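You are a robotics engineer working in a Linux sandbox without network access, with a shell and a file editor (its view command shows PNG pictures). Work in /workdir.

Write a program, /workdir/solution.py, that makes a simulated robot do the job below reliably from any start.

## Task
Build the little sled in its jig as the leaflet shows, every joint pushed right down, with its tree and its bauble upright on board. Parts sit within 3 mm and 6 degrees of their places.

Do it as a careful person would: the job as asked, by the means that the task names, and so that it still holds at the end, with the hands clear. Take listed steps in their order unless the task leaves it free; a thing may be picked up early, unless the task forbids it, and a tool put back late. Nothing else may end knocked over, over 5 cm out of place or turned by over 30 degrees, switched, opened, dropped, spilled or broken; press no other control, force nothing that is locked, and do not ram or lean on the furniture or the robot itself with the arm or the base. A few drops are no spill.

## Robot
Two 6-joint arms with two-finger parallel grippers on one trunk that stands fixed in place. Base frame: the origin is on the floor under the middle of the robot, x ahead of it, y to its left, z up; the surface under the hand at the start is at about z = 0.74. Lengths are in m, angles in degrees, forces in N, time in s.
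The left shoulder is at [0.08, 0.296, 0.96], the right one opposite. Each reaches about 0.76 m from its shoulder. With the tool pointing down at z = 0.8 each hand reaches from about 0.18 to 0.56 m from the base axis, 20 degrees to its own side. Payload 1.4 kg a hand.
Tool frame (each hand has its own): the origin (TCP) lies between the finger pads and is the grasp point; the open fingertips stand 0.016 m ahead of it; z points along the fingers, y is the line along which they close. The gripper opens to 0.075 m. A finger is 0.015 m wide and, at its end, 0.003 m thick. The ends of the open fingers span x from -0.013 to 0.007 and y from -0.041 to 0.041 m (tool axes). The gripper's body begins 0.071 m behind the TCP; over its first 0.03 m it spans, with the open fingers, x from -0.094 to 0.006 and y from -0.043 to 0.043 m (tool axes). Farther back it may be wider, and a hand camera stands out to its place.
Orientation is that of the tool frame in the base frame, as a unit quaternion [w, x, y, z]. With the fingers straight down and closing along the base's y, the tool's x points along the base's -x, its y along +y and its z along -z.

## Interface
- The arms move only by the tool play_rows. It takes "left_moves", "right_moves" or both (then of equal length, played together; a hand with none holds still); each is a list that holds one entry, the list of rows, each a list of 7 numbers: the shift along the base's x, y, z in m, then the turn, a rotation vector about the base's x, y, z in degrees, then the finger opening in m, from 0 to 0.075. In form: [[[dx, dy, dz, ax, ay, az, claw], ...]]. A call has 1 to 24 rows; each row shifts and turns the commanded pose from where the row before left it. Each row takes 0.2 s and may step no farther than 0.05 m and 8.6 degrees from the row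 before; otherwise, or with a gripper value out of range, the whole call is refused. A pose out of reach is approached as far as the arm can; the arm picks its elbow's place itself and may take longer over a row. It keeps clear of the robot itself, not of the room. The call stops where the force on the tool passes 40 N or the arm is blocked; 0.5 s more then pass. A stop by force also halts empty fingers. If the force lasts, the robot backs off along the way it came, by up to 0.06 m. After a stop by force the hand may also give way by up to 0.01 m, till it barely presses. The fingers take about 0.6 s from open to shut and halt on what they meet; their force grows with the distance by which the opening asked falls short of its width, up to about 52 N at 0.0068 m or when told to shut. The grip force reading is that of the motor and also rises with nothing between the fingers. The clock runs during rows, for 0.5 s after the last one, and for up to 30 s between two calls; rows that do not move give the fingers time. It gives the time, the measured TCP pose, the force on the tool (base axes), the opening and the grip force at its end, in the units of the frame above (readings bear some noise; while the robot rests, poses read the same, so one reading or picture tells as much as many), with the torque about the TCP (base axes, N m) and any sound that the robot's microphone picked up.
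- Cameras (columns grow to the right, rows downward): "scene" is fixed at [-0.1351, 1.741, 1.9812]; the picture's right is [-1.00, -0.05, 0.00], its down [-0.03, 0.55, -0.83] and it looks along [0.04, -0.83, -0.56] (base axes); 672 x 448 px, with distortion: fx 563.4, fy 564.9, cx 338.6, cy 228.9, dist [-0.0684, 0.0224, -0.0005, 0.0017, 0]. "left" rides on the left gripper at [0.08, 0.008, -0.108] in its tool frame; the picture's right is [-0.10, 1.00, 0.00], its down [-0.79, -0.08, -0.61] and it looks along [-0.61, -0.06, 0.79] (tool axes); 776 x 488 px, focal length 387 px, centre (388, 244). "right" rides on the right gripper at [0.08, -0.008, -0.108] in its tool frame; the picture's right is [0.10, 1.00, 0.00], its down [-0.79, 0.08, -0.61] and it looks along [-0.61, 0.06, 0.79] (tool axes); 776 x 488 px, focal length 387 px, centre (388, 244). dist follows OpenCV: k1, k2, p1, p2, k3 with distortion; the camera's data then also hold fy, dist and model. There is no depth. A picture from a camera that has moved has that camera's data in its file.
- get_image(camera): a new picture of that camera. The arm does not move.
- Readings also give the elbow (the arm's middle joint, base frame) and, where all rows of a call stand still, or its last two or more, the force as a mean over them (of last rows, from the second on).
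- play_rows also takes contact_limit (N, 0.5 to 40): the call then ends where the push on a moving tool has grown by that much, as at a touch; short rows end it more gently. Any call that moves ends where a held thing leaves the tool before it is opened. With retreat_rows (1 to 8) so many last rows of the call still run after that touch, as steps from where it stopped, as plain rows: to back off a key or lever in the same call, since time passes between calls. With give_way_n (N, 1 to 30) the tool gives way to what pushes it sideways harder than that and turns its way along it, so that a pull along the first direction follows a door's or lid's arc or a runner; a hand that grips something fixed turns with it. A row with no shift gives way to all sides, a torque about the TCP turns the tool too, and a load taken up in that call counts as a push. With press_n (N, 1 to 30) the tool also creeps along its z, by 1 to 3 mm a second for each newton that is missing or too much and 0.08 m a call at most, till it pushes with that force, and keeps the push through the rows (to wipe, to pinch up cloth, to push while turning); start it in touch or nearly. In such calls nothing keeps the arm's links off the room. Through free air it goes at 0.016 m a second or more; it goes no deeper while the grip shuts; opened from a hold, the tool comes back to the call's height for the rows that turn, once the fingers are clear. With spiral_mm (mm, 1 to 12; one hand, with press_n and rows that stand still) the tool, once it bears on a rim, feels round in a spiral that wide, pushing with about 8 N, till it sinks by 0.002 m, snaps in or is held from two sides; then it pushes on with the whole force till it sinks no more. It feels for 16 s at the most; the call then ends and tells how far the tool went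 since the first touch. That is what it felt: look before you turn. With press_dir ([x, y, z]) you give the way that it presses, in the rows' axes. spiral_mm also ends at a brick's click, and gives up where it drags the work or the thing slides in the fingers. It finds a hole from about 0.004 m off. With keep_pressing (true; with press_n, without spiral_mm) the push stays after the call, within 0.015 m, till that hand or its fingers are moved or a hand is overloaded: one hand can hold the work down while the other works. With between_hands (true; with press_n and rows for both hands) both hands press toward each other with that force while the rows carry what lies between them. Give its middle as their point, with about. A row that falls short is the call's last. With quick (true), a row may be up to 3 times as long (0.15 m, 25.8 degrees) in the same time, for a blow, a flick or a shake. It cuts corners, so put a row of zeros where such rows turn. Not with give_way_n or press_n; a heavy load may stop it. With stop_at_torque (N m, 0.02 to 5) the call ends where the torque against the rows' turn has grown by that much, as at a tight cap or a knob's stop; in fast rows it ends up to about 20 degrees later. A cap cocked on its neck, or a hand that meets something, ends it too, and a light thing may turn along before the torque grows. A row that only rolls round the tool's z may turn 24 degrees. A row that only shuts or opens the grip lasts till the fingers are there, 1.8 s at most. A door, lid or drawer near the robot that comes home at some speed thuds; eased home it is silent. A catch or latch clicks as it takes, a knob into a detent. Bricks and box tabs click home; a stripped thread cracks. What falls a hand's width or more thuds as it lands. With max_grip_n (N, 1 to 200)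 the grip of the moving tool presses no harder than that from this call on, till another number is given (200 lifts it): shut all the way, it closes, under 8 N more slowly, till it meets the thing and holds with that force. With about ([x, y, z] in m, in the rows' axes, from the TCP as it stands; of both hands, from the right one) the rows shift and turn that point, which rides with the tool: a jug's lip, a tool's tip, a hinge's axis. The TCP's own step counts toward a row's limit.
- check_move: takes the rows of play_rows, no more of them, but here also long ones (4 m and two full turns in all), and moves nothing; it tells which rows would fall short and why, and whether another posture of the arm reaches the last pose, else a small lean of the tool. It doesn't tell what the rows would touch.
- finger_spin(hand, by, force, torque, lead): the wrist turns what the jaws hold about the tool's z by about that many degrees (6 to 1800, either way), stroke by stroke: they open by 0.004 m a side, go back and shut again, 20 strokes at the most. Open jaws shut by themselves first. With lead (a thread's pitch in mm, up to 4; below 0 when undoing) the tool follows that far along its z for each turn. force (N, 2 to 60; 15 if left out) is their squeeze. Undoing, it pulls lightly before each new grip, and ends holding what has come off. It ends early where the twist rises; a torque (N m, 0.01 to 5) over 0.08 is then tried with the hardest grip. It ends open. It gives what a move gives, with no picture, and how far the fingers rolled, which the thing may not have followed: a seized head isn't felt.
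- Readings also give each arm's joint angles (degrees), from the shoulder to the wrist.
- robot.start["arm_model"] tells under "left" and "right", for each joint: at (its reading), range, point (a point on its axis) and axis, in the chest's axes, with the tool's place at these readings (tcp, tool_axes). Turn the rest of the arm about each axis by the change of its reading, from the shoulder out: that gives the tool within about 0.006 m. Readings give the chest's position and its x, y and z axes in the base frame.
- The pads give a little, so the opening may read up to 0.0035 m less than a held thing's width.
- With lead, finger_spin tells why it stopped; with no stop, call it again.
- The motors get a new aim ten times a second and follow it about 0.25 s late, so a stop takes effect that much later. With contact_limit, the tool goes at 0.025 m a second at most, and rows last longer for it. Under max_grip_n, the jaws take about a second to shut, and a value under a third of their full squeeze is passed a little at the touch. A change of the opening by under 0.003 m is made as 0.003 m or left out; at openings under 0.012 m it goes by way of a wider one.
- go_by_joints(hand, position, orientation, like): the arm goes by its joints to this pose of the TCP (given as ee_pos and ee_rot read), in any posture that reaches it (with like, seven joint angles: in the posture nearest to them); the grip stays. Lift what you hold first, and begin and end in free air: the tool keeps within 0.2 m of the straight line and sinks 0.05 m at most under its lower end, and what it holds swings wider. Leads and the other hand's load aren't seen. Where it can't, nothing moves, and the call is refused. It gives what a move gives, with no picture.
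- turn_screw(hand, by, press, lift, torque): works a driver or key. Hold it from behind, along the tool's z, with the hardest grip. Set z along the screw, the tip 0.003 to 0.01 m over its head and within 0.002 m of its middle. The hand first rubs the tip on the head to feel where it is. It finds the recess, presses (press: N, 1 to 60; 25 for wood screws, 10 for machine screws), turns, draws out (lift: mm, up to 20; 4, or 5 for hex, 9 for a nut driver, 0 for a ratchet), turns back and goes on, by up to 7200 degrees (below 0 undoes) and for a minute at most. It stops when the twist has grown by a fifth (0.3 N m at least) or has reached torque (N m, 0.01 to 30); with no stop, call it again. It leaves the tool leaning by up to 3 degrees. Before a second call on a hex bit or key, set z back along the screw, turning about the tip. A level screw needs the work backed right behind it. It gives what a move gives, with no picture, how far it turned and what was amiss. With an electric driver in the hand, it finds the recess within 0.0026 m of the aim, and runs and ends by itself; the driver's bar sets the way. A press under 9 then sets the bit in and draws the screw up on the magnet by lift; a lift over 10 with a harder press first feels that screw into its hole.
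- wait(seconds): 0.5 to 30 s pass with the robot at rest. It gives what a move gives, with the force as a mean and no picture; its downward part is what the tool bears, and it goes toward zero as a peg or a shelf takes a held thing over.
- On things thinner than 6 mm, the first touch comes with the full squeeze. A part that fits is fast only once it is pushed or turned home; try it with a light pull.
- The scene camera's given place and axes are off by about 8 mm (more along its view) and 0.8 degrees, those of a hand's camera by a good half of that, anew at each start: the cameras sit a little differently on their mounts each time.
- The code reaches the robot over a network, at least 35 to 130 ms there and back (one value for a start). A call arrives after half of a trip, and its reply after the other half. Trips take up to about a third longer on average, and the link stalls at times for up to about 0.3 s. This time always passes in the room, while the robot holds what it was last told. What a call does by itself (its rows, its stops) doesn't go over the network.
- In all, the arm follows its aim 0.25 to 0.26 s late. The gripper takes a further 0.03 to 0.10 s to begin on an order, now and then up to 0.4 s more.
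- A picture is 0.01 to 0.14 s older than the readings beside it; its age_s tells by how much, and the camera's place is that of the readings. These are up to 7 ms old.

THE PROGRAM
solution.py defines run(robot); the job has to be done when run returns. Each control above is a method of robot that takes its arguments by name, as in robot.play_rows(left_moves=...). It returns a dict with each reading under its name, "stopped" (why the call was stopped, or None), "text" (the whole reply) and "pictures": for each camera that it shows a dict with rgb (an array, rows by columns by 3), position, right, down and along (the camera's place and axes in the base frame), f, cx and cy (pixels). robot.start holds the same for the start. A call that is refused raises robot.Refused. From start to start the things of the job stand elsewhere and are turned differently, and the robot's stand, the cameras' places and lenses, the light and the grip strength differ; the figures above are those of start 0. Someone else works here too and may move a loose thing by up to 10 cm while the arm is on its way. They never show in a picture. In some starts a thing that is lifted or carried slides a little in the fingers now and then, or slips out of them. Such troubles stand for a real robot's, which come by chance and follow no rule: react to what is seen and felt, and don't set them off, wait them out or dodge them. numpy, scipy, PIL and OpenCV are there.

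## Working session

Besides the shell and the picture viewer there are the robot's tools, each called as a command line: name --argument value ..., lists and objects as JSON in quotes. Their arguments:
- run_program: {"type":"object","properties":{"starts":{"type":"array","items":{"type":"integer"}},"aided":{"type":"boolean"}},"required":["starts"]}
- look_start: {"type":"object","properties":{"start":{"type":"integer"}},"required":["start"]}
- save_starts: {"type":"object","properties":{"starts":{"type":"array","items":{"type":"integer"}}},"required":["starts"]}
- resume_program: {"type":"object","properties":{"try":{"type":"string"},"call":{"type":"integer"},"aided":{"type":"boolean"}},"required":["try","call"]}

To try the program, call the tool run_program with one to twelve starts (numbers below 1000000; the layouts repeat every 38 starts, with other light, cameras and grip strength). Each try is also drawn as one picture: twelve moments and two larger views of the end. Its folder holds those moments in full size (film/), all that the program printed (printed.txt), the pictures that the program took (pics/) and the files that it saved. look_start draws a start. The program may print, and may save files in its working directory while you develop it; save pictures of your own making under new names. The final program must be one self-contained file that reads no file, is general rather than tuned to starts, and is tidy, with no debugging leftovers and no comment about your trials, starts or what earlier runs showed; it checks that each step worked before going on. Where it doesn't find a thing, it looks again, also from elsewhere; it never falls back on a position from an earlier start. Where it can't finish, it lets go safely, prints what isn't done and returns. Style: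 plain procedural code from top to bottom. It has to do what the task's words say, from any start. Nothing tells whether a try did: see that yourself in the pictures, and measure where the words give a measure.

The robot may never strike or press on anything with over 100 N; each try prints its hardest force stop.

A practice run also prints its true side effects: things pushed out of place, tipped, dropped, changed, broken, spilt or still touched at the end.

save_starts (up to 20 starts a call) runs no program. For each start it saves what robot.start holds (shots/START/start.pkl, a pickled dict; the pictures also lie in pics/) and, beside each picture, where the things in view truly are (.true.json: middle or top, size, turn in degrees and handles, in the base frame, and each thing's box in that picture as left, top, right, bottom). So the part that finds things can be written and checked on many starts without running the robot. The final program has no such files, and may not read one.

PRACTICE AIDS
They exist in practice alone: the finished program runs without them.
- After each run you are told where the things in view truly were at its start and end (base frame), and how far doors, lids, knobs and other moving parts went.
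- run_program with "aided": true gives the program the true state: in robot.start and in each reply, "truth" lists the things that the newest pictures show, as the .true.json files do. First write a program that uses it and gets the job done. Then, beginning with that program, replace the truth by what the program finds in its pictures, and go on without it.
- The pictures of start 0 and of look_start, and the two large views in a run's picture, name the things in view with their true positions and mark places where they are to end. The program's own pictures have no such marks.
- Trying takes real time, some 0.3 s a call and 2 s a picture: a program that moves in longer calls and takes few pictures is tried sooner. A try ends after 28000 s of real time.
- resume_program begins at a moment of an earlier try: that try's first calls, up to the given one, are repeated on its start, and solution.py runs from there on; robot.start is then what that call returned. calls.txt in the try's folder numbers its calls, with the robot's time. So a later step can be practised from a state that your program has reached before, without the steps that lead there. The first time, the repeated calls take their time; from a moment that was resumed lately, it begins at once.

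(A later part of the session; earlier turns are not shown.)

```bash
cd /workdir && cat src/p1*; cat exp/e8.py dev/aid.py
```

```text
"""Builds the little sled in its jig, in the order of the leaflet.

The hand cameras do all the measuring: the edges of known shapes are fitted to their pictures,
which places the hands, the loose parts and the part in the fingers relative to the jig.
World frame: the origin is on the table under the sled's deck, x to the sled's rear, z up.
Lengths are in metres (shapes are drawn in millimetres), angles in degrees.
"""
import re
from itertools import islice, product

import cv2
import numpy as np
from scipy.linalg import block_diag
from scipy.optimize import least_squares
from scipy.spatial import cKDTree
from scipy.spatial.distance import cdist
from scipy.spatial.transform import Rotation

MM = 0.001
UP = np.array([0.0, 0.0, 1.0])


# ---------------------------------------------------------------- poses

def turn(x=0.0, y=0.0, z=0.0):
    """Rotation matrix for a rotation vector in degrees."""
    return Rotation.from_rotvec([x, y, z], degrees=True).as_matrix()


def turn_of(R):
    return Rotation.from_matrix(R).as_rotvec(degrees=True)


def pose(p=(0, 0, 0), R=np.eye(3)):
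    T = np.eye(4)
    T[:3, :3], T[:3, 3] = R, p
    return T


def at(x=0.0, y=0.0, z=0.0, yaw=0.0):
    """Level pose from millimetres and degrees."""
    return pose(np.array([x, y, z]) * MM, turn(z=yaw))


def inv(T):
    return np.linalg.inv(T)


def apply(T, points):
    return np.asarray(points) @ T[:3, :3].T + T[:3, 3]


def twist(v):
    """Pose for a small shift (m) and turn (degrees)."""
    return pose(v[:3], turn(*v[3:]))


def twist_of(T):
    return np.r_[T[:3, 3], turn_of(T[:3, :3])]


def shifted(T, shift):
    return pose(T[:3, 3] + shift, T[:3, :3])


def gap(A, B):
    """Shift and turn, in the outer axes, that take pose A to pose B."""
    return np.r_[B[:3, 3] - A[:3, 3], turn_of(B[:3, :3] @ A[:3, :3].T)]


def between(A, B, share):
    d = gap(A, B) * share
    return pose(A[:3, 3] + d[:3], turn(*d[3:]) @ A[:3, :3])


def norm(v):
    return np.linalg.norm(v, axis=-1)


def unit(v):
    return v / (norm(v)[..., None] + 1e-12)


def heading(v):
    return np.degrees(np.arctan2(v[1], v[0]))


def spread(shift, angle, lift=None, tilt=None):
    """Standard deviations of a pose, from millimetres and degrees."""
    lift, tilt = shift if lift is None else lift, angle if tilt is None else tilt
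    return np.array([shift * MM, shift * MM, lift * MM, tilt, tilt, angle]) + 1e-7


# ---------------------------------------------------------------- shapes
# A shape holds points on its edges, each with the edge's direction, the normals and finishes of
# its two faces and its kind, and a list of solids for occlusion and clearance.

BOARD, BOARD_SIDE, PLY, BURNT, RED, BLUE, YARN, GOLD, BLACK, PAPER = range(10)
TONE = np.array([0.7, 0.4, 0.55, 0.25, 0.55, 0.2, 0.55, 0.55, 0.2, 0.9])
RIDGE, GROOVE, SMOOTH = range(3)
AXES = {"z": np.eye(3), "y": turn(x=90), "x": np.array([[0.0, 0, 1], [1, 0, 0], [0, 1, 0]])}
CELLS_PER_MM = 4


def arc(x, y, radius, start, end, count, radius_y=None):
    a = np.radians(np.linspace(start, end, count))
    return list(zip(x + radius * np.cos(a), y + (radius_y or radius) * np.sin(a)))


def disc(x, y, radius):
    return arc(x, y, radius, 0, 345, 24)


def rectangle(x, y, length, width, radius=0):
    corners = ((1, 1, 0), (-1, 1, 90), (-1, -1, 180), (1, -1, 270))
    return [point for sx, sy, a in corners
            for point in arc(x + sx * (length / 2 - radius), y + sy * (width / 2 - radius), radius, a, a + 90,
                             5 if radius else 1)]


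def edge_rows(start, end, normal_a, normal_b, kind, finish_a, finish_b, step=2.0):
    start, end = np.array(start, float), np.array(end, float)
    count = int(norm(end - start) / step + 0.7)
    return [[*(start + (i + 0.5) / count * (end - start)), *unit(end - start), *normal_a, *normal_b,
             kind, finish_a, finish_b] for i in range(count)]


def make_shape(rows, solids=(), axis="z"):
    rows, A = np.array(rows).reshape(-1, 15), AXES[axis]
    return {"point": rows[:, :3] @ A.T * MM, "along": rows[:, 3:6] @ A.T, "a": rows[:, 6:9] @ A.T,
            "b": rows[:, 9:12] @ A.T, "kind": rows[:, 12].astype(int), "finish": rows[:, 13:].astype(int),
            "solids": list(solids)}


def solid(rings, low, high, axis="z"):
    """An extruded outline with holes, as a map of the signed distance to that outline."""
    rings = [np.array(ring, float) for ring in rings]
    corner, far = rings[0].min(0) - 1, rings[0].max(0) + 1
    mask = np.zeros(((far - corner)[::-1] * CELLS_PER_MM + 2).astype(int), np.uint8)
    cv2.fillPoly(mask, [np.round((ring - corner) * CELLS_PER_MM * 16).astype(np.int32) for ring in rings], 1, shift=4)
    depth = cv2.distanceTransform(1 - mask, cv2.DIST_L2, 5) - cv2.distanceTransform(mask, cv2.DIST_L2, 5)
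    return {"T": pose(R=AXES[axis]), "low": np.r_[corner, low] * MM, "high": np.r_[far, high] * MM,
            "depth": depth * (MM / CELLS_PER_MM)}


def prism(outline, low, high, axis, face, side, holes=(), ends=(0, 1), walls=True, filled=True):
    rows = []
    for index, ring in enumerate([outline, *holes]):
        P = np.array(ring, float)
        if (cv2.contourArea(P.astype(np.float32), True) > 0) == (index > 0):
            P = P[::-1]
        Q = np.roll(P, -1, 0)
        along = np.c_[unit(Q - P), np.zeros(len(P))]
        out = np.cross(along, UP)
        for i in range(len(P)):
            for end in ends:
                z = (low, high)[end]
                rows += edge_rows([*P[i], z], [*Q[i], z], UP * (2 * end - 1), out[i], RIDGE, face, side)
            if walls:
                kind = SMOOTH if along[i] @ along[i - 1] > 0.85 else RIDGE if out[i - 1] @ along[i] < 0 else GROOVE
                rows += edge_rows([*P[i], low], [*P[i], high], out[i - 1], out[i], kind, side, side)
    return make_shape(rows, [solid([outline, *holes], low, high, axis)] if filled else [], axis)


def cone(low, high, radius_low, radius_high, finish, ends=(0, 1), slices=1):
    rows, ring = [], np.c_[arc(0, 0, 1, 0, 350, 36), np.zeros(36)]
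    out = unit(unit(ring + np.roll(ring, -1, 0)) + UP * (radius_low - radius_high) / (high - low))
    rims = ring * radius_low + UP * low, ring * radius_high + UP * high
    for i in range(36):
        rows += edge_rows(rims[0][i], rims[1][i], out[i - 1], out[i], SMOOTH, finish, finish)
        for end in ends:
            rows += edge_rows(rims[end][i], rims[end][(i + 1) % 36], UP * (2 * end - 1), out[i], RIDGE, finish, finish,
                              step=1.5)
    z = np.linspace(low, high, slices + 1)
    radii = np.interp((z[1:] + z[:-1]) / 2, (low, high), (radius_low, radius_high))
    return make_shape(rows, [solid([disc(0, 0, r)], z[i], z[i + 1]) for i, r in enumerate(radii)])


def joined(*shapes):
    shape = {key: np.concatenate([s[key] for s in shapes]) for key in shapes[0] if key != "solids"}
    return {**shape, "solids": [body for s in shapes for body in s["solids"]]}


def board(outline, height, holes=()):
    return joined(prism(outline, 0, height, "z", BOARD, BOARD_SIDE, holes, ends=(1,), walls=False),
                  prism(outline, 0, height, "z", BOARD_SIDE, PLY, ends=(0,), walls=False, filled=False))


def notch(middle, mouth, bottom):
    lip = mouth + 2.1 * np.sign(bottom - mouth)
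    return [(middle + 6.2, mouth), (middle + 4.15, lip), (middle + 4.15, bottom),
            (middle - 4.15, bottom), (middle - 4.15, lip), (middle - 6.2, mouth)]


POST, BACK_POST, FORK, GAUGE, PEG = 52.5, 89.5, -115.5, 40.0, 42.0
TREE_HOLE, BAUBLE_HOLE, BALL = -28.0, 20.0, 22.5
FEET = [(55, 0), *notch(GAUGE, 0, 10), *notch(-GAUGE, 0, 10), (-55, 0)]


def runner_shape():
    outline = [(BACK_POST + 12.6, 0)]
    for x in (BACK_POST, POST, -POST):
        outline += [(x + 12.6, 12), (x + 12.6, 50), *notch(x, 50, 40), (x - 12.6, 50), (x - 16, 12)]
    outline += arc(-65.5, 56, 44, -99, -166.5, 8)[:-1] + arc(FORK, 56, 12.5, -55, 70, 8)
    outline += [(FORK + 4.25, 52), (FORK - 4.25, 52)] + arc(FORK, 56, 12.5, 110, 245, 8)
    return prism(outline + arc(-65.5, 56, 56, -168, -90, 11)[1:], -4, 4, "y", PLY, BURNT)


def bearer_shape():
    pegs = [joined(prism(rectangle(0, y, 8, 8), 22, 29.5, "z", PLY, PLY, ends=()),
                   prism(rectangle(0, y, 5.5, 5.5), 29.5, 32, "z", PLY, PLY, ends=(1,), walls=False))
            for y in (-PEG, 0, PEG)]
    return joined(prism(FEET + [(-55, 22), (55, 22)], -4, 4, "x", PLY, BURNT), *pegs)


def slat_shape(width, finish, holes=()):
    holes = [rectangle(-POST, 0, 8.3, 8.3), rectangle(POST, 0, 8.3, 8.3), *holes]
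    return prism(rectangle(0, 0, 155, width, 4.4), 0, 6, "z", finish, BURNT, holes)


def tow_bar_shape():
    ends = [joined(prism(disc(0, 0, 3.9), *sorted((s * 34, s * 46)), "y", PLY, PLY, ends=()),
                   prism(rectangle(0, 0, 15.8, 15.8), *sorted((s * 46, s * 58)), "y", RED, RED)) for s in (-1, 1)]
    return joined(prism(disc(0, 0, 6.6), -33.7, 33.7, "y", RED, RED), *ends)


def bauble_shape():
    """The origin is the middle of the ball. Its outline depends on the view and is added later; the rim
    mirrors the room, so the ball looks a little smaller than it is."""
    shape = cone(21.5, 30, 6.3, 6.3, GOLD, ends=(1,))
    for z in np.arange(-BALL, BALL, 5):
        shape["solids"].append(solid([disc(0, 0, np.sqrt(BALL ** 2 - (z + 2.5) ** 2) - 0.8)], z, z + 5))
    shape["solids"].append(solid([disc(0, 0, 1.5)], 30, 41))
    return {**shape, "ball": 0.965 * BALL * MM}


def jig_shape():
    slots = [rectangle(3.8, y, 197.2, 8.2) for y in (-GAUGE, GAUGE)]
    arrow = [(-86, 0), (-66, -17.5), (-66, -6), (-50, -6), (-50, 6), (-66, 6), (-66, 17.5)]
    return joined(board(rectangle(-3, 0, 246.1, 136.2, 5), 16, slots),
                  prism(arrow, 16, 16.1, "z", BURNT, BOARD, ends=(1,), walls=False, filled=False))


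def rack_shape():
    slots = [rectangle(x, 42, 9.4, 111.8) for x in (65, -15, -85)] + [rectangle(6.5, y, 197.5, 9.4) for y in (-85, -40)]
    return board(rectangle(0, 0, 241, 211, 5), 11, slots)


def slat_rest_shape():
    rails = [prism(rectangle(x, 0, 8, 170), 4, 13, "z", BOARD, BOARD_SIDE, ends=(1,)) for x in (-39, 39)]
    return joined(board(rectangle(0, 0, 130, 170), 4), *rails)


def leaflet_shape():
    """The leaflet leans back on its stand; the origin is the middle of its foot."""
    corners, face = [(0, -210, 4), (0, 210, 4), (150, 210, 265), (150, -210, 265)], unit(np.array([-261.0, 0, 150]))
    rows = [row for a, b in zip(corners, corners[1:] + corners[:1])
            for row in edge_rows(a, b, face, unit(np.cross(np.subtract(b, a), face)), RIDGE, PAPER, PAPER, 8)]
    return make_shape(rows, [solid([[(-2, 0), (150, 265), (190, 0)]], -210, 210, "y")])


def make_shapes():
    return {
        "leaflet": leaflet_shape(),
        "jig": jig_shape(), "rack": rack_shape(), "slat rest": slat_rest_shape(),
        "ornament rack": board(rectangle(0, 0, 58, 138, 4), 16, [disc(0, 38, 12), disc(0, -40, 4)]),
        "runner": runner_shape(), "bearer": bearer_shape(),
        "wide slat": slat_shape(32, PLY, [disc(TREE_HOLE, 0, 3.2), disc(BAUBLE_HOLE, 0, 10.3)]),
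        "narrow slat": slat_shape(20, RED),
        "backrest": prism(FEET + arc(0, 49.6, 55, 180, 0, 25, 30.4), -4, 4, "x", RED, BURNT),
        "tow bar": tow_bar_shape(),
        "tree": joined(cone(0, 11, 3, 3, PLY, ends=(0,)), cone(11, 22, 10.5, 10.5, BURNT, ends=(0,)),
                       cone(22, 75, 14, 3.2, YARN, slices=6)),
        "bauble": bauble_shape(),
    }


def depth_at(body, xy):
    cell = ((xy - body["low"][:2]) * (CELLS_PER_MM / MM) + 0.5).astype(int)
    rows, columns = body["depth"].shape
    return body["depth"][cell[..., 1].clip(0, rows - 1), cell[..., 0].clip(0, columns - 1)]


def bounds_of(shape):
    corners = np.array([body["T"][:3, :3] @ body[end] for body in shape["solids"] for end in ("low", "high")])
    return corners.min(0), corners.max(0)


def distance_to(shape, T, points, limit=0.04):
    """Signed distance from points to a shape at pose T, up to a limit."""
    result, local = np.full(len(points), limit), apply(inv(T), points)
    low, high = bounds_of(shape)
    near = np.flatnonzero(((local > low - limit) & (local < high + limit)).all(1))
    for body in shape["solids"] if len(near) else ():
        P = local[near] @ body["T"][:3, :3]
        beyond = np.maximum(body["low"] - P, P - body["high"])
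        flat, outside = depth_at(body, P[:, :2]), norm(beyond[:, :2].clip(0))
        d = np.c_[np.where(outside > 0, np.hypot(flat, outside), flat), beyond[:, 2]]
        result[near] = np.minimum(result[near], norm(d.clip(0)) + d.max(1).clip(None, 0))
    return result


def hidden_by(shape, T, points):
    """Which points (camera frame) lie behind or inside a shape at pose T."""
    hidden, steps = np.zeros(len(points), bool), (np.arange(20) + 0.5) / 20
    for body in shape["solids"]:
        M = inv(T @ body["T"])
        eye, ray = M[:3, 3], points @ M[:3, :3].T + 1e-12
        t0, t1 = (body["low"] + 0.15 * MM - eye) / ray, (body["high"] - 0.15 * MM - eye) / ray
        enter, leave = np.minimum(t0, t1).max(1).clip(0), np.maximum(t0, t1).min(1).clip(None, 0.998)
        k = np.flatnonzero((enter < leave) & ~hidden)
        if not len(k):
            continue
        t = enter[k, None] + (leave - enter)[k, None] * steps
        hidden[k] = (depth_at(body, eye[:2] + t[..., None] * ray[k, None, :2]) < -0.4 * MM).any(1)
    return hidden

def go(robot):
    set_up(robot); STATE['built'] = {}; t0 = time.time()
    survey(); note('survey', round(time.time() - t0), 'jig', mm(twist_of(inv(STATE['base'])))[[0,1,5]], 'missing', [n for k in list(PARTS)+['leaflet','rack','slat rest','ornament rack'] for n in names_of(k) if n not in THINGS])
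    left = build(); clear_hands()
    note('FIN', left, round(time.time() - t0))

# ================= development aids (not in the final program)
import pickle, time
LOG = []
np.set_printoptions(suppress=True, linewidth=170)
def mm(v): v=np.array(v,float); return np.r_[v[:3]*1000, v[3:]].round(2)
class Rec:
    def __init__(s, r): s.r = r; s.start = r.start; s.Refused = r.Refused; s.n = 0; s.truth = {}; LOG.append(dict(call='start', r={k: v for k, v in r.start.items() if k != 'pictures'}))
    def __getattr__(s, name):
        f = getattr(s.r, name)
        def g(**kw):
            r = f(**kw); s.n += 1
            LOG.append(dict(call=name, kw=kw, n=s.n, r={k: v for k, v in r.items() if k != 'pictures'}))
            if 'truth' in r: s.last_truth = r['truth']
            return r
        return g
def dump(): pickle.dump(LOG, open('log.pkl', 'wb')); open('notes.txt', 'w').write('\n'.join(NOTES) + '\n')
NOTES = []
def note(*a):
    f = lambda x: '[' + ' '.join('%.1f' % v for v in x) + ']' if isinstance(x, np.ndarray) else '%.3g' % x if isinstance(x, float) else str(x)
    NOTES.append('%d ' % getattr(STATE.get('robot'), 'n', 0) + ' '.join(map(f, a)))
KIND = {'sled runner': ('runner', (-12.9, 0, 33.6)), 'cross bearer': ('bearer', (0, 0, 16)), 'backrest': ('backrest', (0, 0, 40)), 'narrow slat': ('narrow slat', (0, 0, 3)),
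        'wide slat': ('wide slat', (0, 0, 3)), 'tow bar': ('tow bar', (0, 0, 0)), 'small bauble': ('bauble', (0, 0, 9.5)), 'mini yarn tree': ('tree', (0, 0, 37.5)), 'slotted rack': ('rack', (0, 0, 5.5))}
def truth_poses(truth):
    out = []
    for t in (truth['things'] if isinstance(truth, dict) else truth):
        if t['name'] in KIND:
            kind, c = KIND[t['name']]
            out.append((kind, pose(t['centre'], turn(z=t['yaw'] + 90)) @ at(*-np.array(c, float)), t))
    return out
def aided_world(robot):
    P = truth_poses(robot.start['truth'])
    back = [T for k, T, t in P if k == 'backrest'][0]
    J = back @ at(-52.9, -261, -4)
    STATE['base'] = inv(J)
    take_readings(robot.start)
    add_thing('jig', 'jig', np.eye(4), spread(0, 0))
    count = {}
    for k, T, t in P:
        count[k] = count.get(k, 0) + 1
        name = k + (' %d' % count[k] if k in ('runner', 'bearer', 'narrow slat') else '')
        add_thing(name, k, STATE['base'] @ T, spread(3, 1, 0.5, 0.5))
def overlay(view, name=None, names=None, crop=None, zoom=1):
    im = np.ascontiguousarray(np.clip(view['rgb'][..., ::-1] * 1.25, 0, 255).astype('u1'))
    im = cv2.resize(im, None, fx=zoom, fy=zoom, interpolation=cv2.INTER_CUBIC)
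    C = inv(camera_of(view))
    scene = {n: (t['shape'], C @ place_of(n)) for n, t in THINGS.items()}
    for n in (names or scene):
        P, _, _ = visible_edges(view, *scene[n], [scene[m] for m in scene if m != n])
        for u, v in (pixels(view, P) + .5) * zoom: im[int(v), int(u)] = (0, 255, 0) if not THINGS[n]['hand'] else (255, 255, 0)
    P, _, _ = visible_edges(view, finger_shape(view['width']), inv(ARMS[view['hand']]['camera']), masked=False)
    for u, v in (pixels(view, P) + .5) * zoom: im[int(v), int(u)] = (0, 255, 255)
    if crop: im = im[crop[1] * zoom:crop[3] * zoom, crop[0] * zoom:crop[2] * zoom]
    im = im[::-1, ::-1]
    if name: cv2.imwrite(name, im)
    return im
DOWN = np.diag([-1.0, 1, -1])
def tool(x, y, z, yaw=0, pitch=0, roll=0): return pose(np.array([x, y, z]) * MM, turn(z=yaw) @ turn(y=-pitch) @ turn(x=roll) @ DOWN)
def snap():
    LOG.append(dict(call='snap', arms={h: dict(a) for h, a in ARMS.items()}, base=STATE['base'], things={n: {k: v for k, v in t.items() if k != 'shape'} for n, t in THINGS.items()}, state={'built': dict(STATE.get('built', {}))}))
_look = look
def look(hand):
    snap(); v = _look(hand); LOG.append(dict(call='view', view={k: x for k, x in v.items() if k not in ('smooth', 'free', 'rgb')}, jpg=cv2.imencode('.jpg', v['rgb'], [cv2.IMWRITE_JPEG_QUALITY, 96])[1])); return v
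def view_pose(h, target, az, el, dist, off=19):
    d = turn(z=az) @ turn(y=el) @ np.array([1., 0, 0])
    R = turn(z=az) @ turn(y=-(90 - el + off - 37.6)) @ DOWN
    return pose(np.array(target) * MM - d * dist * MM - R @ ARMS[h]['camera'][:3, 3], R)
def run_dir(run):
    import glob
    return sorted(glob.glob('/workdir/runs/' + ('%03d_*' % run if isinstance(run, int) else '%03d_start%d' % run)))[0]
def resume(robot, run, index=-1):
    import glob
    L = pickle.load(open(run_dir(run) + '/log.pkl', 'rb'))
    if index > 0: L = L[:[i for i, e in enumerate(L) if e.get('n') == index + 1][0]]; index = -1
    s = [e for e in L if e['call'] == 'snap'][index]
    SHAPES.update(make_shapes()); STATE.update(robot=robot, base=s['base']); STATE.update(s.get('state', {}))
    ARMS.update({h: dict(a) for h, a in s['arms'].items()})
    for n, t in s['things'].items(): THINGS[n] = {**t, 'shape': SHAPES[t['kind']]}
    for e in L[max(i for i, e in enumerate(L) if e is s):]:
        for h in HANDS:
            for row in e.get('kw', {}).get(h + '_moves', [[]])[0]:
                A = ARMS[h]['aim']; ARMS[h]['aim'] = pose(A[:3, 3] + row[:3], turn(*row[3:6]) @ A[:3, :3]); ARMS[h]['claw'] = row[6]
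    take_readings(robot.wait(seconds=0.5))
def run(robot):
    robot = Rec(robot)
    try: go(robot)
    finally: snap(); dump()

def keep(tag):
    snap()
    cv2.imwrite(tag.replace(' ', '_') + '.jpg', np.hstack([overlay(v) for v in STATE['latest']]))

def frame_state(hands, point, name, tag):
    arm = ARMS[THINGS[name]['hand'] or 'left']
    keepb = (arm['bias'].copy(), arm['covariance'].copy(), arm['T'].copy())
    arm['covariance'] = arm['covariance'] + np.diag(np.r_[[0.001 ** 2] * 3, np.zeros(24)])
    d = {n: spread(1.5, 2) for n in STATE['built']}
    if THINGS[name]['hand']: d[name] = IN_HAND / 2
    observe(hands, point, d, WIDE[1:])
    out = []
    for n in sorted(set(STATE['built']) | {name}):
        T = place_of(n); k = THINGS[n]['kind']
        P = STATE['built'].get(n, STATE.get('place'))
        e = mm(gap(nearest_twin(k, P, T), T)).round(1); out.append('%s%s(%s)' % (n[0], n[-1], ' '.join('%.1f' % x for x in e[:6])))
    print('    ', tag, ' '.join(out))
    arm['bias'], arm['covariance'], arm['T'] = keepb

def resume_any(robot, options):
    """options: (run, start, global call). Picks the one whose last readings match."""
    r = robot.wait(seconds=0.5); best = None
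    for run, start, n in options:
        L = pickle.load(open(run_dir((run, start)) + '/log.pkl', 'rb'))
        cut = [i for i, e in enumerate(L) if e.get('n') == n][0]
        while cut + 1 < len(L) and L[cut + 1]['call'] in ('view',): cut += 1
        nxt = [e for e in L[cut + 1:] if e['call'] == 'snap']
        L = L[:cut + 1]
        last = [e for e in L if 'left_ee_pos' in e.get('r', {})][-1]['r']
        d = sum(norm(np.subtract(last[h + '_ee_pos'], r[h + '_ee_pos'])) for h in HANDS)
        if best is None or d < best[0]: best = (d, L, n, (run, start), nxt)
    d, L, n, key, nxt = best
    s = [e for e in L if e['call'] == 'snap'][-1]
    SHAPES.update(make_shapes()); STATE.update(robot=robot, base=s['base']); STATE.update(s.get('state', {}))
    ARMS.update({h: dict(a) for h, a in s['arms'].items()})
    for name, t in s['things'].items(): THINGS[name] = {**t, 'shape': SHAPES[t['kind']]}
    for e in L[max(i for i, e in enumerate(L) if e is s):]:
        for h in HANDS:
            for row in e.get('kw', {}).get(h + '_moves', [[]])[0]:
                A = ARMS[h]['aim']; ARMS[h]['aim'] = pose(A[:3, 3] + row[:3], turn(*row[3:6]) @ A[:3, :3]); ARMS[h]['claw'] = row[6]
    take_readings(r); robot.n = n + 1
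    root = L[0].get('root', key); LOG[0]['root'] = root
    STATE['views'] = old_views(root); STATE['covered'] = covered_ground(STATE['views'])
    print('resumed', key, n, 'miss %.4f' % d)
def old_views(run, count=14):
    import glob
    L = pickle.load(open(run_dir(run) + '/log.pkl', 'rb')); out = []
    for e in [e for e in L if e['call'] == 'view'][:count]:
        v = dict(e['view']); v['rgb'] = cv2.imdecode(e['jpg'], 1); v['smooth'] = cv2.GaussianBlur(np.sqrt(v['rgb'].astype(np.float32) / 255), (0, 0), 0.7); mask_fingers(v); out.append(expect(v))
    return out
def note_truth():
    t = getattr(STATE.get('robot'), '__dict__', {}).get('last_truth')
    if not t: return
    out = []
    for kind, T, x in truth_poses(t):
        J = inv(STATE['base']); B = STATE['base'] if abs(heading(J[:, 0])) > 3 else pose(-(np.round((J[:3, 3] - (0.02, 0.03, 0)) / 0.05) * 0.05 + (0.02, 0.03, 0)))
        c = apply(B, x['centre']); c[2] = x['centre'][2] - TABLE
        for k, place in STEPS:
            d = (c - apply(place, np.array(KIND[x['name']][1]) * MM)) / MM
            if k == kind and norm(d) < 25: out.append('%s(%.1f %.1f %.1f|%s)' % (kind[0] + kind[-1], *d, x.get('tilt')))
    note('true', *out)
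```

```bash
cd /workdir && python3 dev/n.py 53 150 0 100000 170 | grep -n "" | sed -n 1,175p | cut -c1-165
```

```text
1:32 sightings ['l', 'l', 'l', 'l', 'l', 'l', 'r', 'r', 'r', 'r', 'r']
2:32 guess leaflet 1.92
3:32 guess rack 1.57
4:32 guess ornament rack 1.42
5:32 guess wide slat 1.35
6:32 guess narrow slat 1 1.37
7:32 guess narrow slat 2 1.29
8:32 guess slat rest 2.05
9:32 guess runner 1 1.35
10:32 guess runner 2 1.34
11:32 guess backrest 1.69
12:32 guess bearer 1 1.17
13:32 guess bearer 2 1.16
14:32 guess tow bar 1.53
15:32 guess bauble 1.72
16:32 guess tree 1.33
17:32 survey 453 jig [529.8 137.3 0.5] missing []
18:32 runner 2 plan ('left', True, '2.1', '8') [50.0 -40.0 47.4 0.0 -25.0 0.0]
19:35 pick runner 2 0.78 [-0.1 -0.7 0.0 -0.2 -0.1 0.2] [-0.0 -1.6 45.5 0.0 0.3 -0.5]
20:38 pick runner 2 0.78 [-0.2 -0.8 0.1 -0.2 -0.1 0.3] [-0.1 -0.9 19.4 -0.2 -0.3 -0.0]
21:43 pick runner 2 0.76 [-0.3 -0.6 0.2 -0.1 -0.0 0.3] [-0.2 0.7 -0.6 0.1 0.3 -0.1]
22:44 width 0.0076 53.6 [-0.1 0.2 -1.1 0.0 0.2 -0.0]
23:50 held runner 2 0.87 [-0.4 0.3 0.3 1.2 -0.1 -0.3]
24:53 over runner 2 0.87 miss [0.4 1.3 0.2 0.6 0.2 0.3]
25:57 over runner 2 0.89 miss [-0.2 0.0 -0.5 0.3 0.3 -0.1]
26:62 down [1.0 -0.2 7.8 -0.1 -0.0 0.2] 5
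27:64 feel [0.0 0.0 1.5] [0.3 -1.0 8.0] [0.2 0.0 0.2] 0.76
28:67 feel [0.0 0.0 1.5] [-0.4 -0.7 8.8] [0.5 0.5 0.2] 0.84
29:70 feel [0.1 0.0 2.7] [-3.7 0.0 1.4] [0.6 1.1 -0.0] 0.84
30:72 drive [0.0 0.0 0.0] 1 [-6.2 0.0 1.4] [0.6 1.1 -0.0] 0.84
31:75 drive [0.5 -0.0 -2.0] 1 [-1.3 -0.1 0.5] [0.7 0.3 0.0] 0.85
32:78 drive [1.2 0.1 -5.6] 1 [0.1 -0.1 0.1] [0.8 0.0 0.0] 0.84
33:86 sled r2(-0.0 0.0 -0.2 -0.5 0.0 -0.2|0.9)
34:86 true rr(-0.1 -0.0 0.4|0)
35:86 runner 1 plan ('left', True, '1.7', '8') [50.5 40.0 47.6 0.0 -20.0 0.0]
36:89 pick runner 1 0.81 [-0.2 -0.1 0.0 -0.2 0.1 -0.1] [0.6 -1.3 42.2 0.6 0.2 -0.2]
37:92 pick runner 1 0.77 [-0.3 0.0 0.1 -0.2 0.1 -0.0] [-2.0 -1.9 17.4 -0.2 0.5 -0.2]
38:96 pick runner 1 0.74 [-0.4 0.1 0.2 -0.1 0.0 -0.1] [0.2 0.5 0.4 -0.1 0.1 0.3]
39:97 width 0.0076 54.4 [-0.3 0.5 -0.3 -0.5 0.1 0.2]
40:103 held runner 1 0.88 [0.1 0.1 -0.0 0.0 0.0 0.1]
41:107 over runner 1 0.89 miss [0.3 0.8 -0.6 0.1 -0.2 0.2]
42:110 over runner 1 0.89 miss [0.2 0.4 -0.6 0.0 -0.2 0.2]
43:114 down [0.2 0.5 8.7 -0.1 -0.3 -0.1] 4
44:116 feel [0.0 0.0 1.5] [0.2 0.4 8.6] [0.1 -0.4 -0.0] [-0.2 0.1 -0.2] 0.89
45:119 feel [0.0 0.0 1.5] [-3.4 -0.3 6.2] [0.5 0.9 -0.1] [-0.1 0.1 -0.2] 0.87
46:122 feel [0.7 0.1 2.7] [1.7 0.1 0.4] [0.5 -0.1 -0.0] [-0.1 0.1 -0.2] 0.84
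47:124 drive [0.0 0.0 0.0] 1 [-0.8 0.1 0.2] [0.5 -0.1 -0.0] [-0.1 0.1 -0.2] 0.85
48:127 drive [0.5 -0.1 -5.6] 1 [0.0 -0.1 0.0] [0.6 0.1 -0.0] [-0.1 0.1 -0.1] 0.83
49:135 sled r2(-0.2 0.1 0.1 -0.1 0.1 -0.1|0.9) r1(-0.2 0.0 -0.2 -0.2 -0.0 -0.1|0.8)
50:135 true rr(-0.1 0.0 0.4|0) rr(-0.1 -0.0 0.4|0)
51:135 bearer 1 plan ('left', True, '9.0', '8') [42.2 0.0 77.3 -0.0 -40.0 -0.0]
52:138 pick bearer 1 0.89 [-0.1 -0.2 0.1 -0.1 -0.1 -0.1] [0.3 -2.8 52.4 0.2 -0.7 -0.0]
53:140 pick bearer 1 0.88 [-0.2 -0.3 0.1 -0.0 -0.1 -0.1] [0.4 -1.3 19.3 -0.1 -0.1 0.0]
54:143 pick bearer 1 0.92 [-0.2 -0.3 0.1 -0.0 0.0 0.1] [-0.4 0.9 -0.1 -0.0 -0.0 -0.1]
55:144 width 0.0067 54.1 [0.3 1.0 -0.6 0.1 0.3 -0.1]
56:150 held bearer 1 0.91 [-0.4 0.0 0.4 -0.0 0.9 0.0]
57:153 over bearer 1 0.91 miss [0.4 0.1 0.3 0.0 -0.2 0.4]
58:156 down [0.1 0.6 16.4 -0.1 -0.7 -0.0] 3
59:158 feel [0.0 0.0 1.5] [0.0 -0.2 16.9] [-0.0 -0.6 -0.1] [-0.0 0.1 0.1] [-0.1 -0.1 -0.1] 0.90
60:160 drive [0.0 0.0 0.0] 1 [-2.3 -0.1 16.9] [-0.0 -0.7 -0.1] [-0.1 0.1 0.0] [-0.1 -0.1 -0.1] 0.90
61:163 drive [0.2 0.0 -2.0] 1 [-2.4 2.8 14.0] [0.8 0.4 0.2] [-0.1 0.3 -3.7] [-0.1 0.1 -3.3] 0.92
62:166 drive [0.4 -0.1 -2.0] 1 [-2.3 2.8 14.0] [0.9 0.5 0.2] [-0.1 0.2 -3.8] [-0.1 0.1 -3.3] 0.92
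63:169 drive [0.7 -0.2 -3.5] 1 [-2.3 2.9 14.0] [0.9 0.5 0.2] [-0.1 0.2 -3.8] [-0.1 0.1 -3.3] 0.92
64:172 drive [1.1 -0.3 -5.2] 3 [-1.9 2.9 12.8] [0.8 0.3 0.3] [-0.0 0.2 -3.8] [-0.1 0.1 -3.5] 0.92
65:175 drive [0.8 -0.2 -5.2] 1 [-1.8 2.8 12.3] [0.8 0.2 0.3] [-0.0 0.2 -3.8] [-0.1 0.1 -3.5] 0.90
66:178 drive [0.8 -0.3 -7.1] 3 [-1.4 2.8 10.3] [0.7 0.6 0.4] [0.0 0.2 -3.8] [-0.1 0.1 -3.6] 0.90
67:181 drive [0.3 -0.2 -7.1] 1 [-1.3 2.8 8.6] [0.2 0.7 0.8] [-0.0 0.2 -3.8] [-0.2 0.1 -3.7] 0.88
68:184 drive [0.9 -0.2 -7.1] 1 [-1.1 2.7 8.4] [0.1 0.7 0.7] [0.0 0.2 -3.8] [-0.2 0.1 -3.7] 0.87
69:187 drive [1.4 -0.1 -9.3] 3 [-1.3 -0.5 0.1] [-0.1 0.3 0.2] [-0.9 0.0 0.3] [-0.9 -0.1 0.1] 0.83
70:190 drive [2.5 0.4 -15.1] 1 [-1.2 -0.4 0.1] [-0.0 0.3 0.2] [-0.8 0.1 0.2] [-0.9 -0.1 -0.1] 0.85
71:193 straighten 0 [-1.0 -0.5 0.2] [0.0 0.3 0.2] [-0.7 0.1 0.2] [-0.9 -0.1 -0.0] 0.85
72:201 sled r2(0.0 0.1 -0.0 0.2 -0.0 -0.0|0.9) r1(0.1 -0.1 -0.2 -0.1 0.0 -0.1|0.9) b1(-0.1 -0.2 -0.0 -0.1 0.2 -0.0|0.8)
73:201 true rr(-0.1 0.0 0.4|0) rr(-0.1 -0.0 0.4|0) br(-0.5 0.0 0.0|1)
74:201 bearer 2 plan ('left', True, '1.0', '8') [-52.5 0.5 59.0 -3.9 -3.9 -89.9]
75:204 pick bearer 2 0.70 [0.3 0.3 0.6 0.2 0.0 -0.1] [-0.1 -1.4 41.4 -0.2 0.2 0.1]
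76:206 pick bearer 2 0.76 [-0.1 0.6 0.8 0.5 0.2 -0.0] [0.7 -0.8 20.9 -0.4 -0.1 0.0]
77:209 pick bearer 2 0.79 [0.2 0.5 0.8 0.5 0.2 -0.1] [-0.4 -0.2 -0.8 -0.2 0.4 -0.1]
78:210 width 0.0073 54.1 [-1.1 0.8 -0.7 -0.2 0.2 -0.0]
79:217 held bearer 2 0.81 [-0.0 0.1 -0.3 0.0 -0.1 0.0]
80:221 over bearer 2 0.90 miss [-0.3 0.1 -0.7 0.1 0.1 -0.2]
81:224 down [-0.9 -0.1 16.1 -0.2 0.3 0.1] 3
82:226 feel [0.0 0.0 1.5] [-0.8 -0.8 15.9] [-0.2 -0.1 -0.1] [-0.2 0.1 0.2] [-0.0 -0.1 0.1] [-0.3 -0.3 0.1] 0.84
83:228 drive [0.0 0.0 0.0] 1 [-0.7 -1.0 15.9] [-0.3 -0.1 -0.1] [-0.2 0.1 0.2] [-0.0 -0.1 0.1] [-0.3 -0.3 0.1] 0.84
84:231 drive [0.2 0.2 -2.0] 1 [-0.7 -0.5 15.4] [0.1 0.1 -0.0] [-0.3 0.0 0.3] [-0.1 -0.0 -0.1] [-0.4 -0.4 0.1] 0.85
85:234 drive [0.4 0.1 -3.5] 1 [-0.6 -0.8 15.3] [0.0 0.1 -0.1] [-0.2 -0.0 0.7] [-0.1 -0.1 0.2] [-0.3 -0.6 0.3] 0.85
86:237 drive [0.6 0.2 -5.2] 3 [-0.4 -2.8 12.2] [0.0 0.2 -0.4] [-0.2 0.2 3.5] [-0.0 -0.1 3.9] [0.7 -2.9 0.9] 0.83
87:240 drive [0.6 0.2 -5.2] 1 [-0.4 -2.8 12.2] [0.0 0.2 -0.4] [-0.2 0.2 3.5] [0.0 -0.2 3.9] [0.6 -2.9 1.4] 0.84
88:243 drive [0.7 0.2 -7.1] 3 [-0.3 -3.0 11.6] [0.2 0.0 -0.4] [-0.2 0.3 3.7] [0.1 -0.2 4.3] [0.8 -3.2 1.2] 0.84
89:246 drive [0.7 0.2 -9.3] 3 [-0.3 -3.6 9.8] [0.2 -0.3 -0.5] [-0.2 0.4 4.8] [0.1 -0.4 2.2] [1.2 -4.2 1.0] 0.82
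90:249 drive [0.7 0.7 -9.3] 1 [-0.3 -3.7 9.8] [0.2 -0.2 -0.5] [-0.2 0.4 4.9] [0.1 -0.4 2.8] [1.2 -4.2 0.9] 0.82
91:252 drive [0.9 0.6 -11.8] 3 [-0.3 -3.6 9.7] [0.3 -0.1 -0.5] [-0.1 0.3 4.8] [0.1 -0.4 2.7] [1.2 -4.2 1.2] 0.81
92:255 drive [1.0 0.6 -14.6] 3 [-0.2 -3.5 9.5] [0.3 -0.3 -0.5] [-0.1 0.3 4.8] [0.3 -0.4 2.6] [1.2 -4.2 1.0] 0.81
93:258 drive [1.1 0.6 -17.9] 3 [-0.1 -3.6 9.3] [0.4 -0.0 -0.6] [-0.1 0.3 4.7] [0.5 -0.5 2.6] [1.2 -4.3 0.9] 0.82
94:261 drive [0.9 0.6 -21.6] 3 [-0.0 -3.0 8.7] [0.6 -0.3 -0.6] [-0.0 0.2 4.4] [0.6 -0.6 3.1] [0.8 -3.9 0.9] 0.79
95:264 drive [1.3 0.2 -25.8] 3 [0.1 -2.8 8.1] [0.3 0.1 -0.6] [-0.0 0.1 4.1] [0.6 -0.6 3.7] [1.2 -4.0 0.9] 0.82
96:267 drive [1.3 -0.0 -28.0] 3 [-0.1 -2.8 7.7] [-0.1 0.1 -0.4] [-0.1 -0.0 3.8] [0.1 -0.3 5.7] [0.3 -3.3 1.9] 0.81
97:270 drive [1.5 -0.4 -28.0] 3 [-0.1 -2.7 7.7] [-0.1 0.0 -0.3] [-0.0 -0.0 3.8] [0.0 -0.3 5.7] [0.9 -3.8 1.4] 0.81
98:273 drive [1.5 -0.4 -28.0] 3 [-0.1 -2.7 7.7] [-0.2 -0.1 -0.2] [-0.0 -0.0 3.8] [0.0 -0.3 5.6] [1.2 -3.7 1.2] 0.81
99:276 straighten 0 [0.0 -2.5 8.2] [-0.1 -0.6 -0.1] [-0.0 0.4 3.9] [0.3 -0.2 0.8] [1.1 -3.5 1.4] 0.82
100:279 straighten 1 [0.0 -2.7 8.1] [-0.1 -0.2 -0.1] [-0.0 0.3 4.1] [0.1 -0.1 4.2] [0.8 -3.6 1.8] 0.83
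101:282 straighten 2.15 [0.0 -2.7 8.1] [-0.1 -0.2 -0.1] [0.0 0.3 4.1] [0.0 -0.1 5.1] [0.6 -3.5 1.9] 0.84
102:285 straighten 3.47 [0.0 -2.6 8.1] [-0.1 -0.2 -0.1] [-0.0 0.2 4.0] [0.0 -0.1 5.3] [0.7 -3.5 1.8] 0.84
103:288 straighten 4.99 [0.0 -2.6 8.0] [-0.1 -0.2 -0.1] [-0.0 0.2 4.0] [0.0 -0.1 5.3] [0.5 -3.3 2.0] 0.83
104:291 straighten 6.74 [0.0 -2.6 7.9] [-0.1 -0.3 -0.1] [-0.0 0.2 3.9] [0.0 -0.2 5.3] [0.4 -3.2 2.1] 0.84
105:294 straighten 8.75 [0.0 -2.6 7.9] [-0.1 -0.3 -0.1] [-0.0 0.2 3.9] [0.1 -0.2 5.3] [0.7 -3.5 1.5] 0.83
106:297 straighten 11 [0.2 -2.5 8.0] [0.0 -0.2 -0.2] [0.1 0.2 3.9] [0.4 -0.3 5.1] [0.9 -3.5 1.3] 0.83
107:305 sled r2(0.1 0.1 0.4 3.8 0.1 -0.0|0.9) r1(0.1 0.2 -0.0 5.0 -0.0 0.0|0.8) b1(0.5 -3.1 2.2 2.7 0.3 -0.5|0.8) b2(-0.3 -4.2 1.3 0.1 -0.1 -0.4|0.4)
108:305 true rr(-0.1 -3.0 0.4|5) rr(-0.1 -2.0 0.4|4) br(-0.5 -3.0 8.0|0) br(0.5 -4.0 3.0|4)
109:305 FAULT [] ['runner 1', 'bearer 1', 'bearer 2']
110:311 sled r2(0.1 0.2 0.1 4.0 0.1 -0.1|0.9) r1(-0.1 0.2 -0.0 5.1 0.0 -0.0|0.8) b1(0.7 -3.3 1.9 2.5 0.5 -0.7|0.8) b2(2.2 -4.6 3.3 0.3 0.5 -0.3|0.6)
111:311 true rr(-0.1 -3.0 0.4|5) rr(-0.1 -2.0 0.4|4) br(-0.5 -3.0 8.0|0) br(0.5 -4.0 3.0|4)
112:311 FAULT [] ['runner 1', 'bearer 1', 'bearer 2']
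113:311 bearer 2 again ('left', '0.9')
114:315 pick bearer 2 0.74 [-2.3 1.3 -0.5 0.6 -1.1 -0.0] [1.7 -0.8 45.6 -0.8 1.2 0.5]
115:318 pick bearer 2 0.78 [-2.3 0.9 -0.2 0.4 -1.1 0.0] [0.8 0.1 21.1 0.1 -0.1 -0.0]
116:322 pick bearer 2 0.72 [-2.5 0.9 -0.0 0.2 -0.9 0.0] [-0.4 -1.2 0.8 -0.1 -0.7 -0.2]
117:325 width 0.0073 53.8 [0.5 -0.3 0.3 0.4 0.3 -0.1]
118:328 drive [0.0 0.0 0.0] 1 [-0.1 -3.4 4.1] [1.1 -0.3 -0.1] [-0.0 0.4 3.8] [0.2 -0.1 2.2] [0.8 -3.4 1.8] 0.55
119:331 drive [0.1 0.7 -2.0] 1 [-0.1 -2.9 5.4] [0.1 -0.5 -0.2] [-0.1 0.6 3.5] [0.1 -0.0 4.5] [0.6 -3.0 2.0] 0.62
120:334 drive [0.2 1.2 -3.5] 1 [-0.0 -2.9 6.3] [-0.4 -0.3 -0.2] [-0.1 0.4 3.5] [0.1 -0.0 4.7] [0.5 -3.0 2.0] 0.69
121:337 drive [0.3 1.8 -5.2] 3 [-0.0 -2.8 7.6] [-1.1 -0.3 -0.2] [-0.0 0.3 3.6] [0.1 -0.1 4.7] [0.6 -3.1 1.8] 0.79
122:340 drive [0.4 -0.0 -7.1] 3 [0.1 -3.3 7.4] [-0.6 0.0 -0.3] [0.0 0.4 4.8] [0.4 -0.3 1.4] [1.2 -3.9 1.2] 0.79
123:343 drive [0.4 2.1 -9.3] 3 [0.1 -3.3 7.4] [-0.5 -0.1 -0.3] [-0.0 0.4 4.9] [0.4 -0.3 2.8] [1.1 -4.0 1.1] 0.80
124:346 drive [0.5 2.1 -11.8] 3 [0.1 -3.4 7.3] [-0.2 0.0 -0.3] [0.0 0.4 5.1] [0.5 -0.5 2.5] [1.0 -4.2 1.0] 0.81
125:349 drive [0.6 2.1 -14.6] 3 [0.2 -4.0 5.9] [-0.0 -0.1 -0.3] [0.0 0.5 6.3] [0.7 -0.3 2.5] [0.7 -4.7 0.3] 0.80
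126:352 drive [0.5 2.1 -14.6] 1 [0.1 -4.4 4.7] [0.1 -0.2 -0.4] [0.0 0.6 7.4] [0.7 -0.3 2.5] [0.7 -4.7 -0.3] 0.78
127:355 drive [0.5 2.1 -14.6] 1 [0.2 -4.4 4.7] [0.2 -0.2 -0.4] [0.1 0.6 7.5] [0.8 -0.2 2.3] [0.7 -4.9 -0.3] 0.78
128:358 drive [0.6 2.1 -17.9] 3 [0.2 -4.4 4.4] [0.2 -0.0 -0.3] [0.2 0.6 7.5] [0.7 -0.2 2.2] [1.0 -4.8 -0.2] 0.78
129:361 drive [0.7 2.1 -21.6] 3 [0.1 -4.3 4.3] [0.1 -0.4 -0.2] [0.2 0.5 7.3] [0.7 -0.2 2.3] [0.6 -4.9 -0.4] 0.78
130:364 drive [0.9 2.1 -25.8] 3 [0.2 -4.4 4.0] [0.1 -0.2 -0.1] [0.2 0.4 7.3] [0.7 -0.2 3.3] [1.0 -4.9 0.2] 0.80
131:367 drive [0.9 2.1 -28.0] 3 [0.2 -4.3 3.7] [-0.0 -0.1 -0.1] [0.1 0.3 7.0] [0.5 -0.3 3.9] [1.4 -4.8 0.8] 0.80
132:370 drive [0.9 2.1 -28.0] 3 [0.2 -4.1 3.5] [-0.0 -0.2 -0.1] [0.1 0.3 6.6] [0.5 -0.3 3.9] [1.2 -4.8 1.2] 0.78
133:373 drive [0.9 2.1 -28.0] 3 [0.1 -4.0 3.2] [-0.2 -0.1 -0.0] [0.1 0.2 6.3] [0.2 -0.4 4.3] [1.8 -4.6 1.3] 0.79
134:376 straighten 0 [0.2 -3.8 3.7] [-0.0 -0.5 -0.1] [0.1 0.6 6.3] [0.5 -0.2 2.2] [1.4 -4.7 1.2] 0.79
135:379 straighten 1 [0.2 -3.8 3.8] [-0.0 -0.5 -0.1] [0.1 0.6 6.3] [0.5 -0.1 3.3] [1.3 -4.7 1.3] 0.79
136:382 straighten 2.15 [0.2 -3.8 3.8] [-0.1 -0.4 -0.1] [0.1 0.6 6.3] [0.5 -0.1 3.1] [1.4 -4.6 1.5] 0.79
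137:385 straighten 3.47 [0.1 -3.8 3.8] [-0.1 -0.5 -0.1] [0.1 0.6 6.3] [0.4 -0.1 4.0] [1.2 -4.7 1.4] 0.79
138:388 straighten 4.99 [0.2 -3.8 3.8] [-0.1 -0.4 -0.1] [0.1 0.6 6.3] [0.5 -0.2 3.4] [1.3 -4.7 1.5] 0.77
139:391 straighten 6.74 [0.1 -3.7 3.8] [-0.2 -0.5 -0.1] [0.1 0.7 6.2] [0.5 -0.3 3.4] [1.2 -4.6 1.5] 0.78
140:394 straighten 8.75 [0.1 -3.7 3.7] [-0.1 -0.5 -0.1] [0.1 0.7 6.2] [0.5 -0.3 3.2] [1.0 -4.8 1.1] 0.77
141:397 straighten 11 [0.2 -3.6 3.7] [-0.1 -0.5 -0.1] [0.1 0.7 6.1] [0.5 -0.3 3.4] [0.7 -4.7 0.7] 0.77
142:410 sled r2(0.1 0.1 -0.1 1.5 0.0 -0.1|0.9) r1(-0.1 0.1 -0.0 2.0 0.1 -0.1|0.8) b1(0.1 -1.2 -0.1 0.0 0.2 -0.1|0.8) b2(1.9 -1.7 2.3 -1.5 0.3 1.0|0.6)
143:410 true rr(-0.1 -1.0 0.4|2) rr(-0.1 -1.0 0.4|2) br(-0.5 0.0 6.0|4) br(-0.5 -1.0 0.0|1)
144:410 FAULT [] ['bearer 2']
145:410 bearer 2 again ('left', '0.9')
146:414 pick bearer 2 0.70 [-1.9 1.3 0.1 0.6 -1.3 -1.2] [2.3 0.3 46.0 -0.9 1.3 1.7]
147:417 pick bearer 2 0.76 [-1.9 1.0 0.2 0.3 -1.4 -1.2] [0.5 -0.5 20.1 0.0 -0.2 0.1]
148:421 pick bearer 2 0.71 [-1.9 1.0 0.2 0.3 -1.3 -1.3] [0.3 -0.6 1.1 0.1 -0.3 -0.1]
149:422 width 0.0073 53.7 [-0.0 -0.3 0.2 0.1 -0.2 0.0]
150:425 drive [0.0 0.0 0.0] 1 [-0.0 -0.3 4.3] [-1.8 -1.1 -0.2] [-0.0 0.2 1.7] [0.0 0.2 2.2] [-0.0 -1.2 0.4] 0.62
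151:428 drive [0.1 0.1 -2.0] 1 [0.1 -1.2 5.2] [-2.5 0.0 -0.1] [-0.1 0.2 1.8] [0.0 0.2 2.4] [-0.1 -1.3 0.5] 0.76
152:431 drive [0.1 0.5 -3.5] 1 [0.1 -1.8 6.3] [-2.2 0.1 0.0] [-0.1 0.1 2.7] [-0.0 0.0 2.9] [-0.1 -1.8 1.0] 0.82
153:434 drive [0.2 1.1 -5.2] 3 [-0.0 -1.8 4.7] [-0.9 0.2 0.0] [-0.2 0.2 2.5] [-0.0 -0.1 2.9] [-0.1 -1.8 0.9] 0.81
154:437 drive [0.2 1.1 -5.2] 1 [-0.1 -1.8 4.6] [-0.8 0.1 -0.0] [-0.2 0.2 2.7] [-0.0 -0.1 3.0] [-0.1 -1.8 1.0] 0.81
155:440 drive [0.4 1.3 -7.1] 3 [-0.0 -2.2 4.2] [-0.4 -0.1 0.0] [-0.2 0.2 3.3] [0.0 -0.2 3.5] [-0.0 -2.2 1.3] 0.81
156:443 drive [0.5 1.6 -9.3] 3 [0.0 -2.2 3.7] [-0.3 -0.2 0.0] [-0.2 0.2 3.4] [0.1 -0.2 3.8] [0.0 -2.3 1.4] 0.80
157:446 drive [0.6 1.6 -11.8] 3 [0.2 -2.8 2.2] [-0.2 -0.3 -0.0] [-0.1 0.3 4.7] [0.3 -0.3 2.4] [-0.1 -3.6 0.8] 0.77
158:449 drive [0.5 2.0 -11.8] 1 [0.1 -2.8 2.2] [-0.2 -0.5 -0.0] [-0.1 0.3 4.7] [0.1 -0.1 4.8] [-0.2 -3.9 0.6] 0.79
159:452 drive [0.6 2.0 -14.6] 3 [0.1 -2.9 2.0] [0.0 -0.4 -0.1] [-0.1 0.3 4.8] [0.4 -0.2 2.8] [-0.9 -3.9 0.2] 0.78
160:455 drive [0.7 2.1 -17.9] 3 [0.2 -2.9 1.9] [0.3 -0.3 -0.1] [-0.0 0.3 4.8] [0.7 -0.3 2.7] [-1.8 -3.7 -0.5] 0.77
161:458 drive [0.7 2.1 -21.6] 3 [0.2 -3.0 1.6] [0.3 -0.5 -0.1] [-0.0 0.3 4.8] [0.7 -0.3 2.8] [-2.5 -4.0 -0.6] 0.77
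162:461 drive [0.8 2.1 -25.8] 3 [-0.0 -2.9 1.0] [0.3 -0.5 -0.0] [-0.1 0.1 4.5] [0.1 -0.1 5.0] [-1.5 -3.8 0.1] 0.79
163:464 drive [1.2 2.1 -28.0] 3 [0.0 -2.7 0.5] [0.3 -0.4 -0.1] [-0.1 0.0 4.3] [0.1 -0.2 4.6] [0.1 -3.4 1.1] 0.80
164:467 drive [1.3 2.0 -28.0] 3 [0.1 -2.5 0.4] [0.2 -0.4 -0.0] [-0.0 -0.0 4.1] [0.1 -0.3 4.3] [0.2 -2.8 1.6] 0.80
165:470 drive [1.2 1.8 -28.0] 3 [0.1 -2.4 0.3] [0.0 -0.5 -0.0] [-0.1 -0.0 3.9] [0.1 -0.3 4.1] [0.2 -2.7 1.5] 0.80
166:473 straighten 0 [0.2 -2.4 0.6] [-0.0 -0.4 -0.0] [-0.1 0.2 3.9] [0.1 -0.1 4.0] [0.3 -2.7 1.6] 0.79
167:476 straighten 1 [0.1 -2.3 0.7] [-0.1 -0.4 -0.0] [-0.1 0.3 3.9] [0.1 -0.1 4.0] [0.2 -2.7 1.6] 0.80
168:479 straighten 2.15 [0.1 -2.3 0.7] [-0.1 -0.5 -0.0] [-0.1 0.2 3.8] [0.1 -0.1 3.9] [0.2 -2.6 1.6] 0.80
169:482 straighten 3.46 [0.1 -2.3 0.7] [-0.1 -0.6 -0.0] [-0.1 0.3 3.8] [0.1 -0.1 3.9] [0.2 -2.5 1.6] 0.81
170:485 straighten 4.95 [0.1 -2.2 0.6] [-0.1 -0.5 -0.0] [-0.1 0.2 3.7] [0.1 -0.1 3.9] [0.1 -2.5 1.6] 0.80
171:488 straighten 6.66 [0.1 -2.1 0.6] [-0.1 -0.5 -0.1] [-0.1 0.2 3.7] [0.1 -0.2 3.8] [0.2 -2.5 1.5] 0.79
172:491 straighten 8.6 [0.1 -2.1 0.5] [-0.1 -0.4 -0.1] [-0.1 0.2 3.6] [0.1 -0.2 3.8] [0.1 -2.5 1.4] 0.78
173:494 straighten 10.8 [0.1 -2.1 0.5] [-0.1 -0.4 -0.1] [-0.1 0.1 3.6] [0.1 -0.2 3.9] [0.1 -2.7 0.8] 0.78
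174:497 straighten 11 [0.1 -2.1 0.5] [-0.1 -0.4 -0.1] [-0.1 0.1 3.5] [0.1 -0.1 3.9] [0.0 -2.9 0.5] 0.78
175:509 sled r2(0.1 0.1 -0.1 1.5 0.0 0.1|0.9) r1(-0.2 0.2 -0.0 1.7 0.1 -0.0|0.8) b1(-0.0 -0.9 -0.1 -0.0 0.2 0.1|0.8) b2(0.3 -1.1 1.5 -1.5 0.3 0.2|0.8)
```

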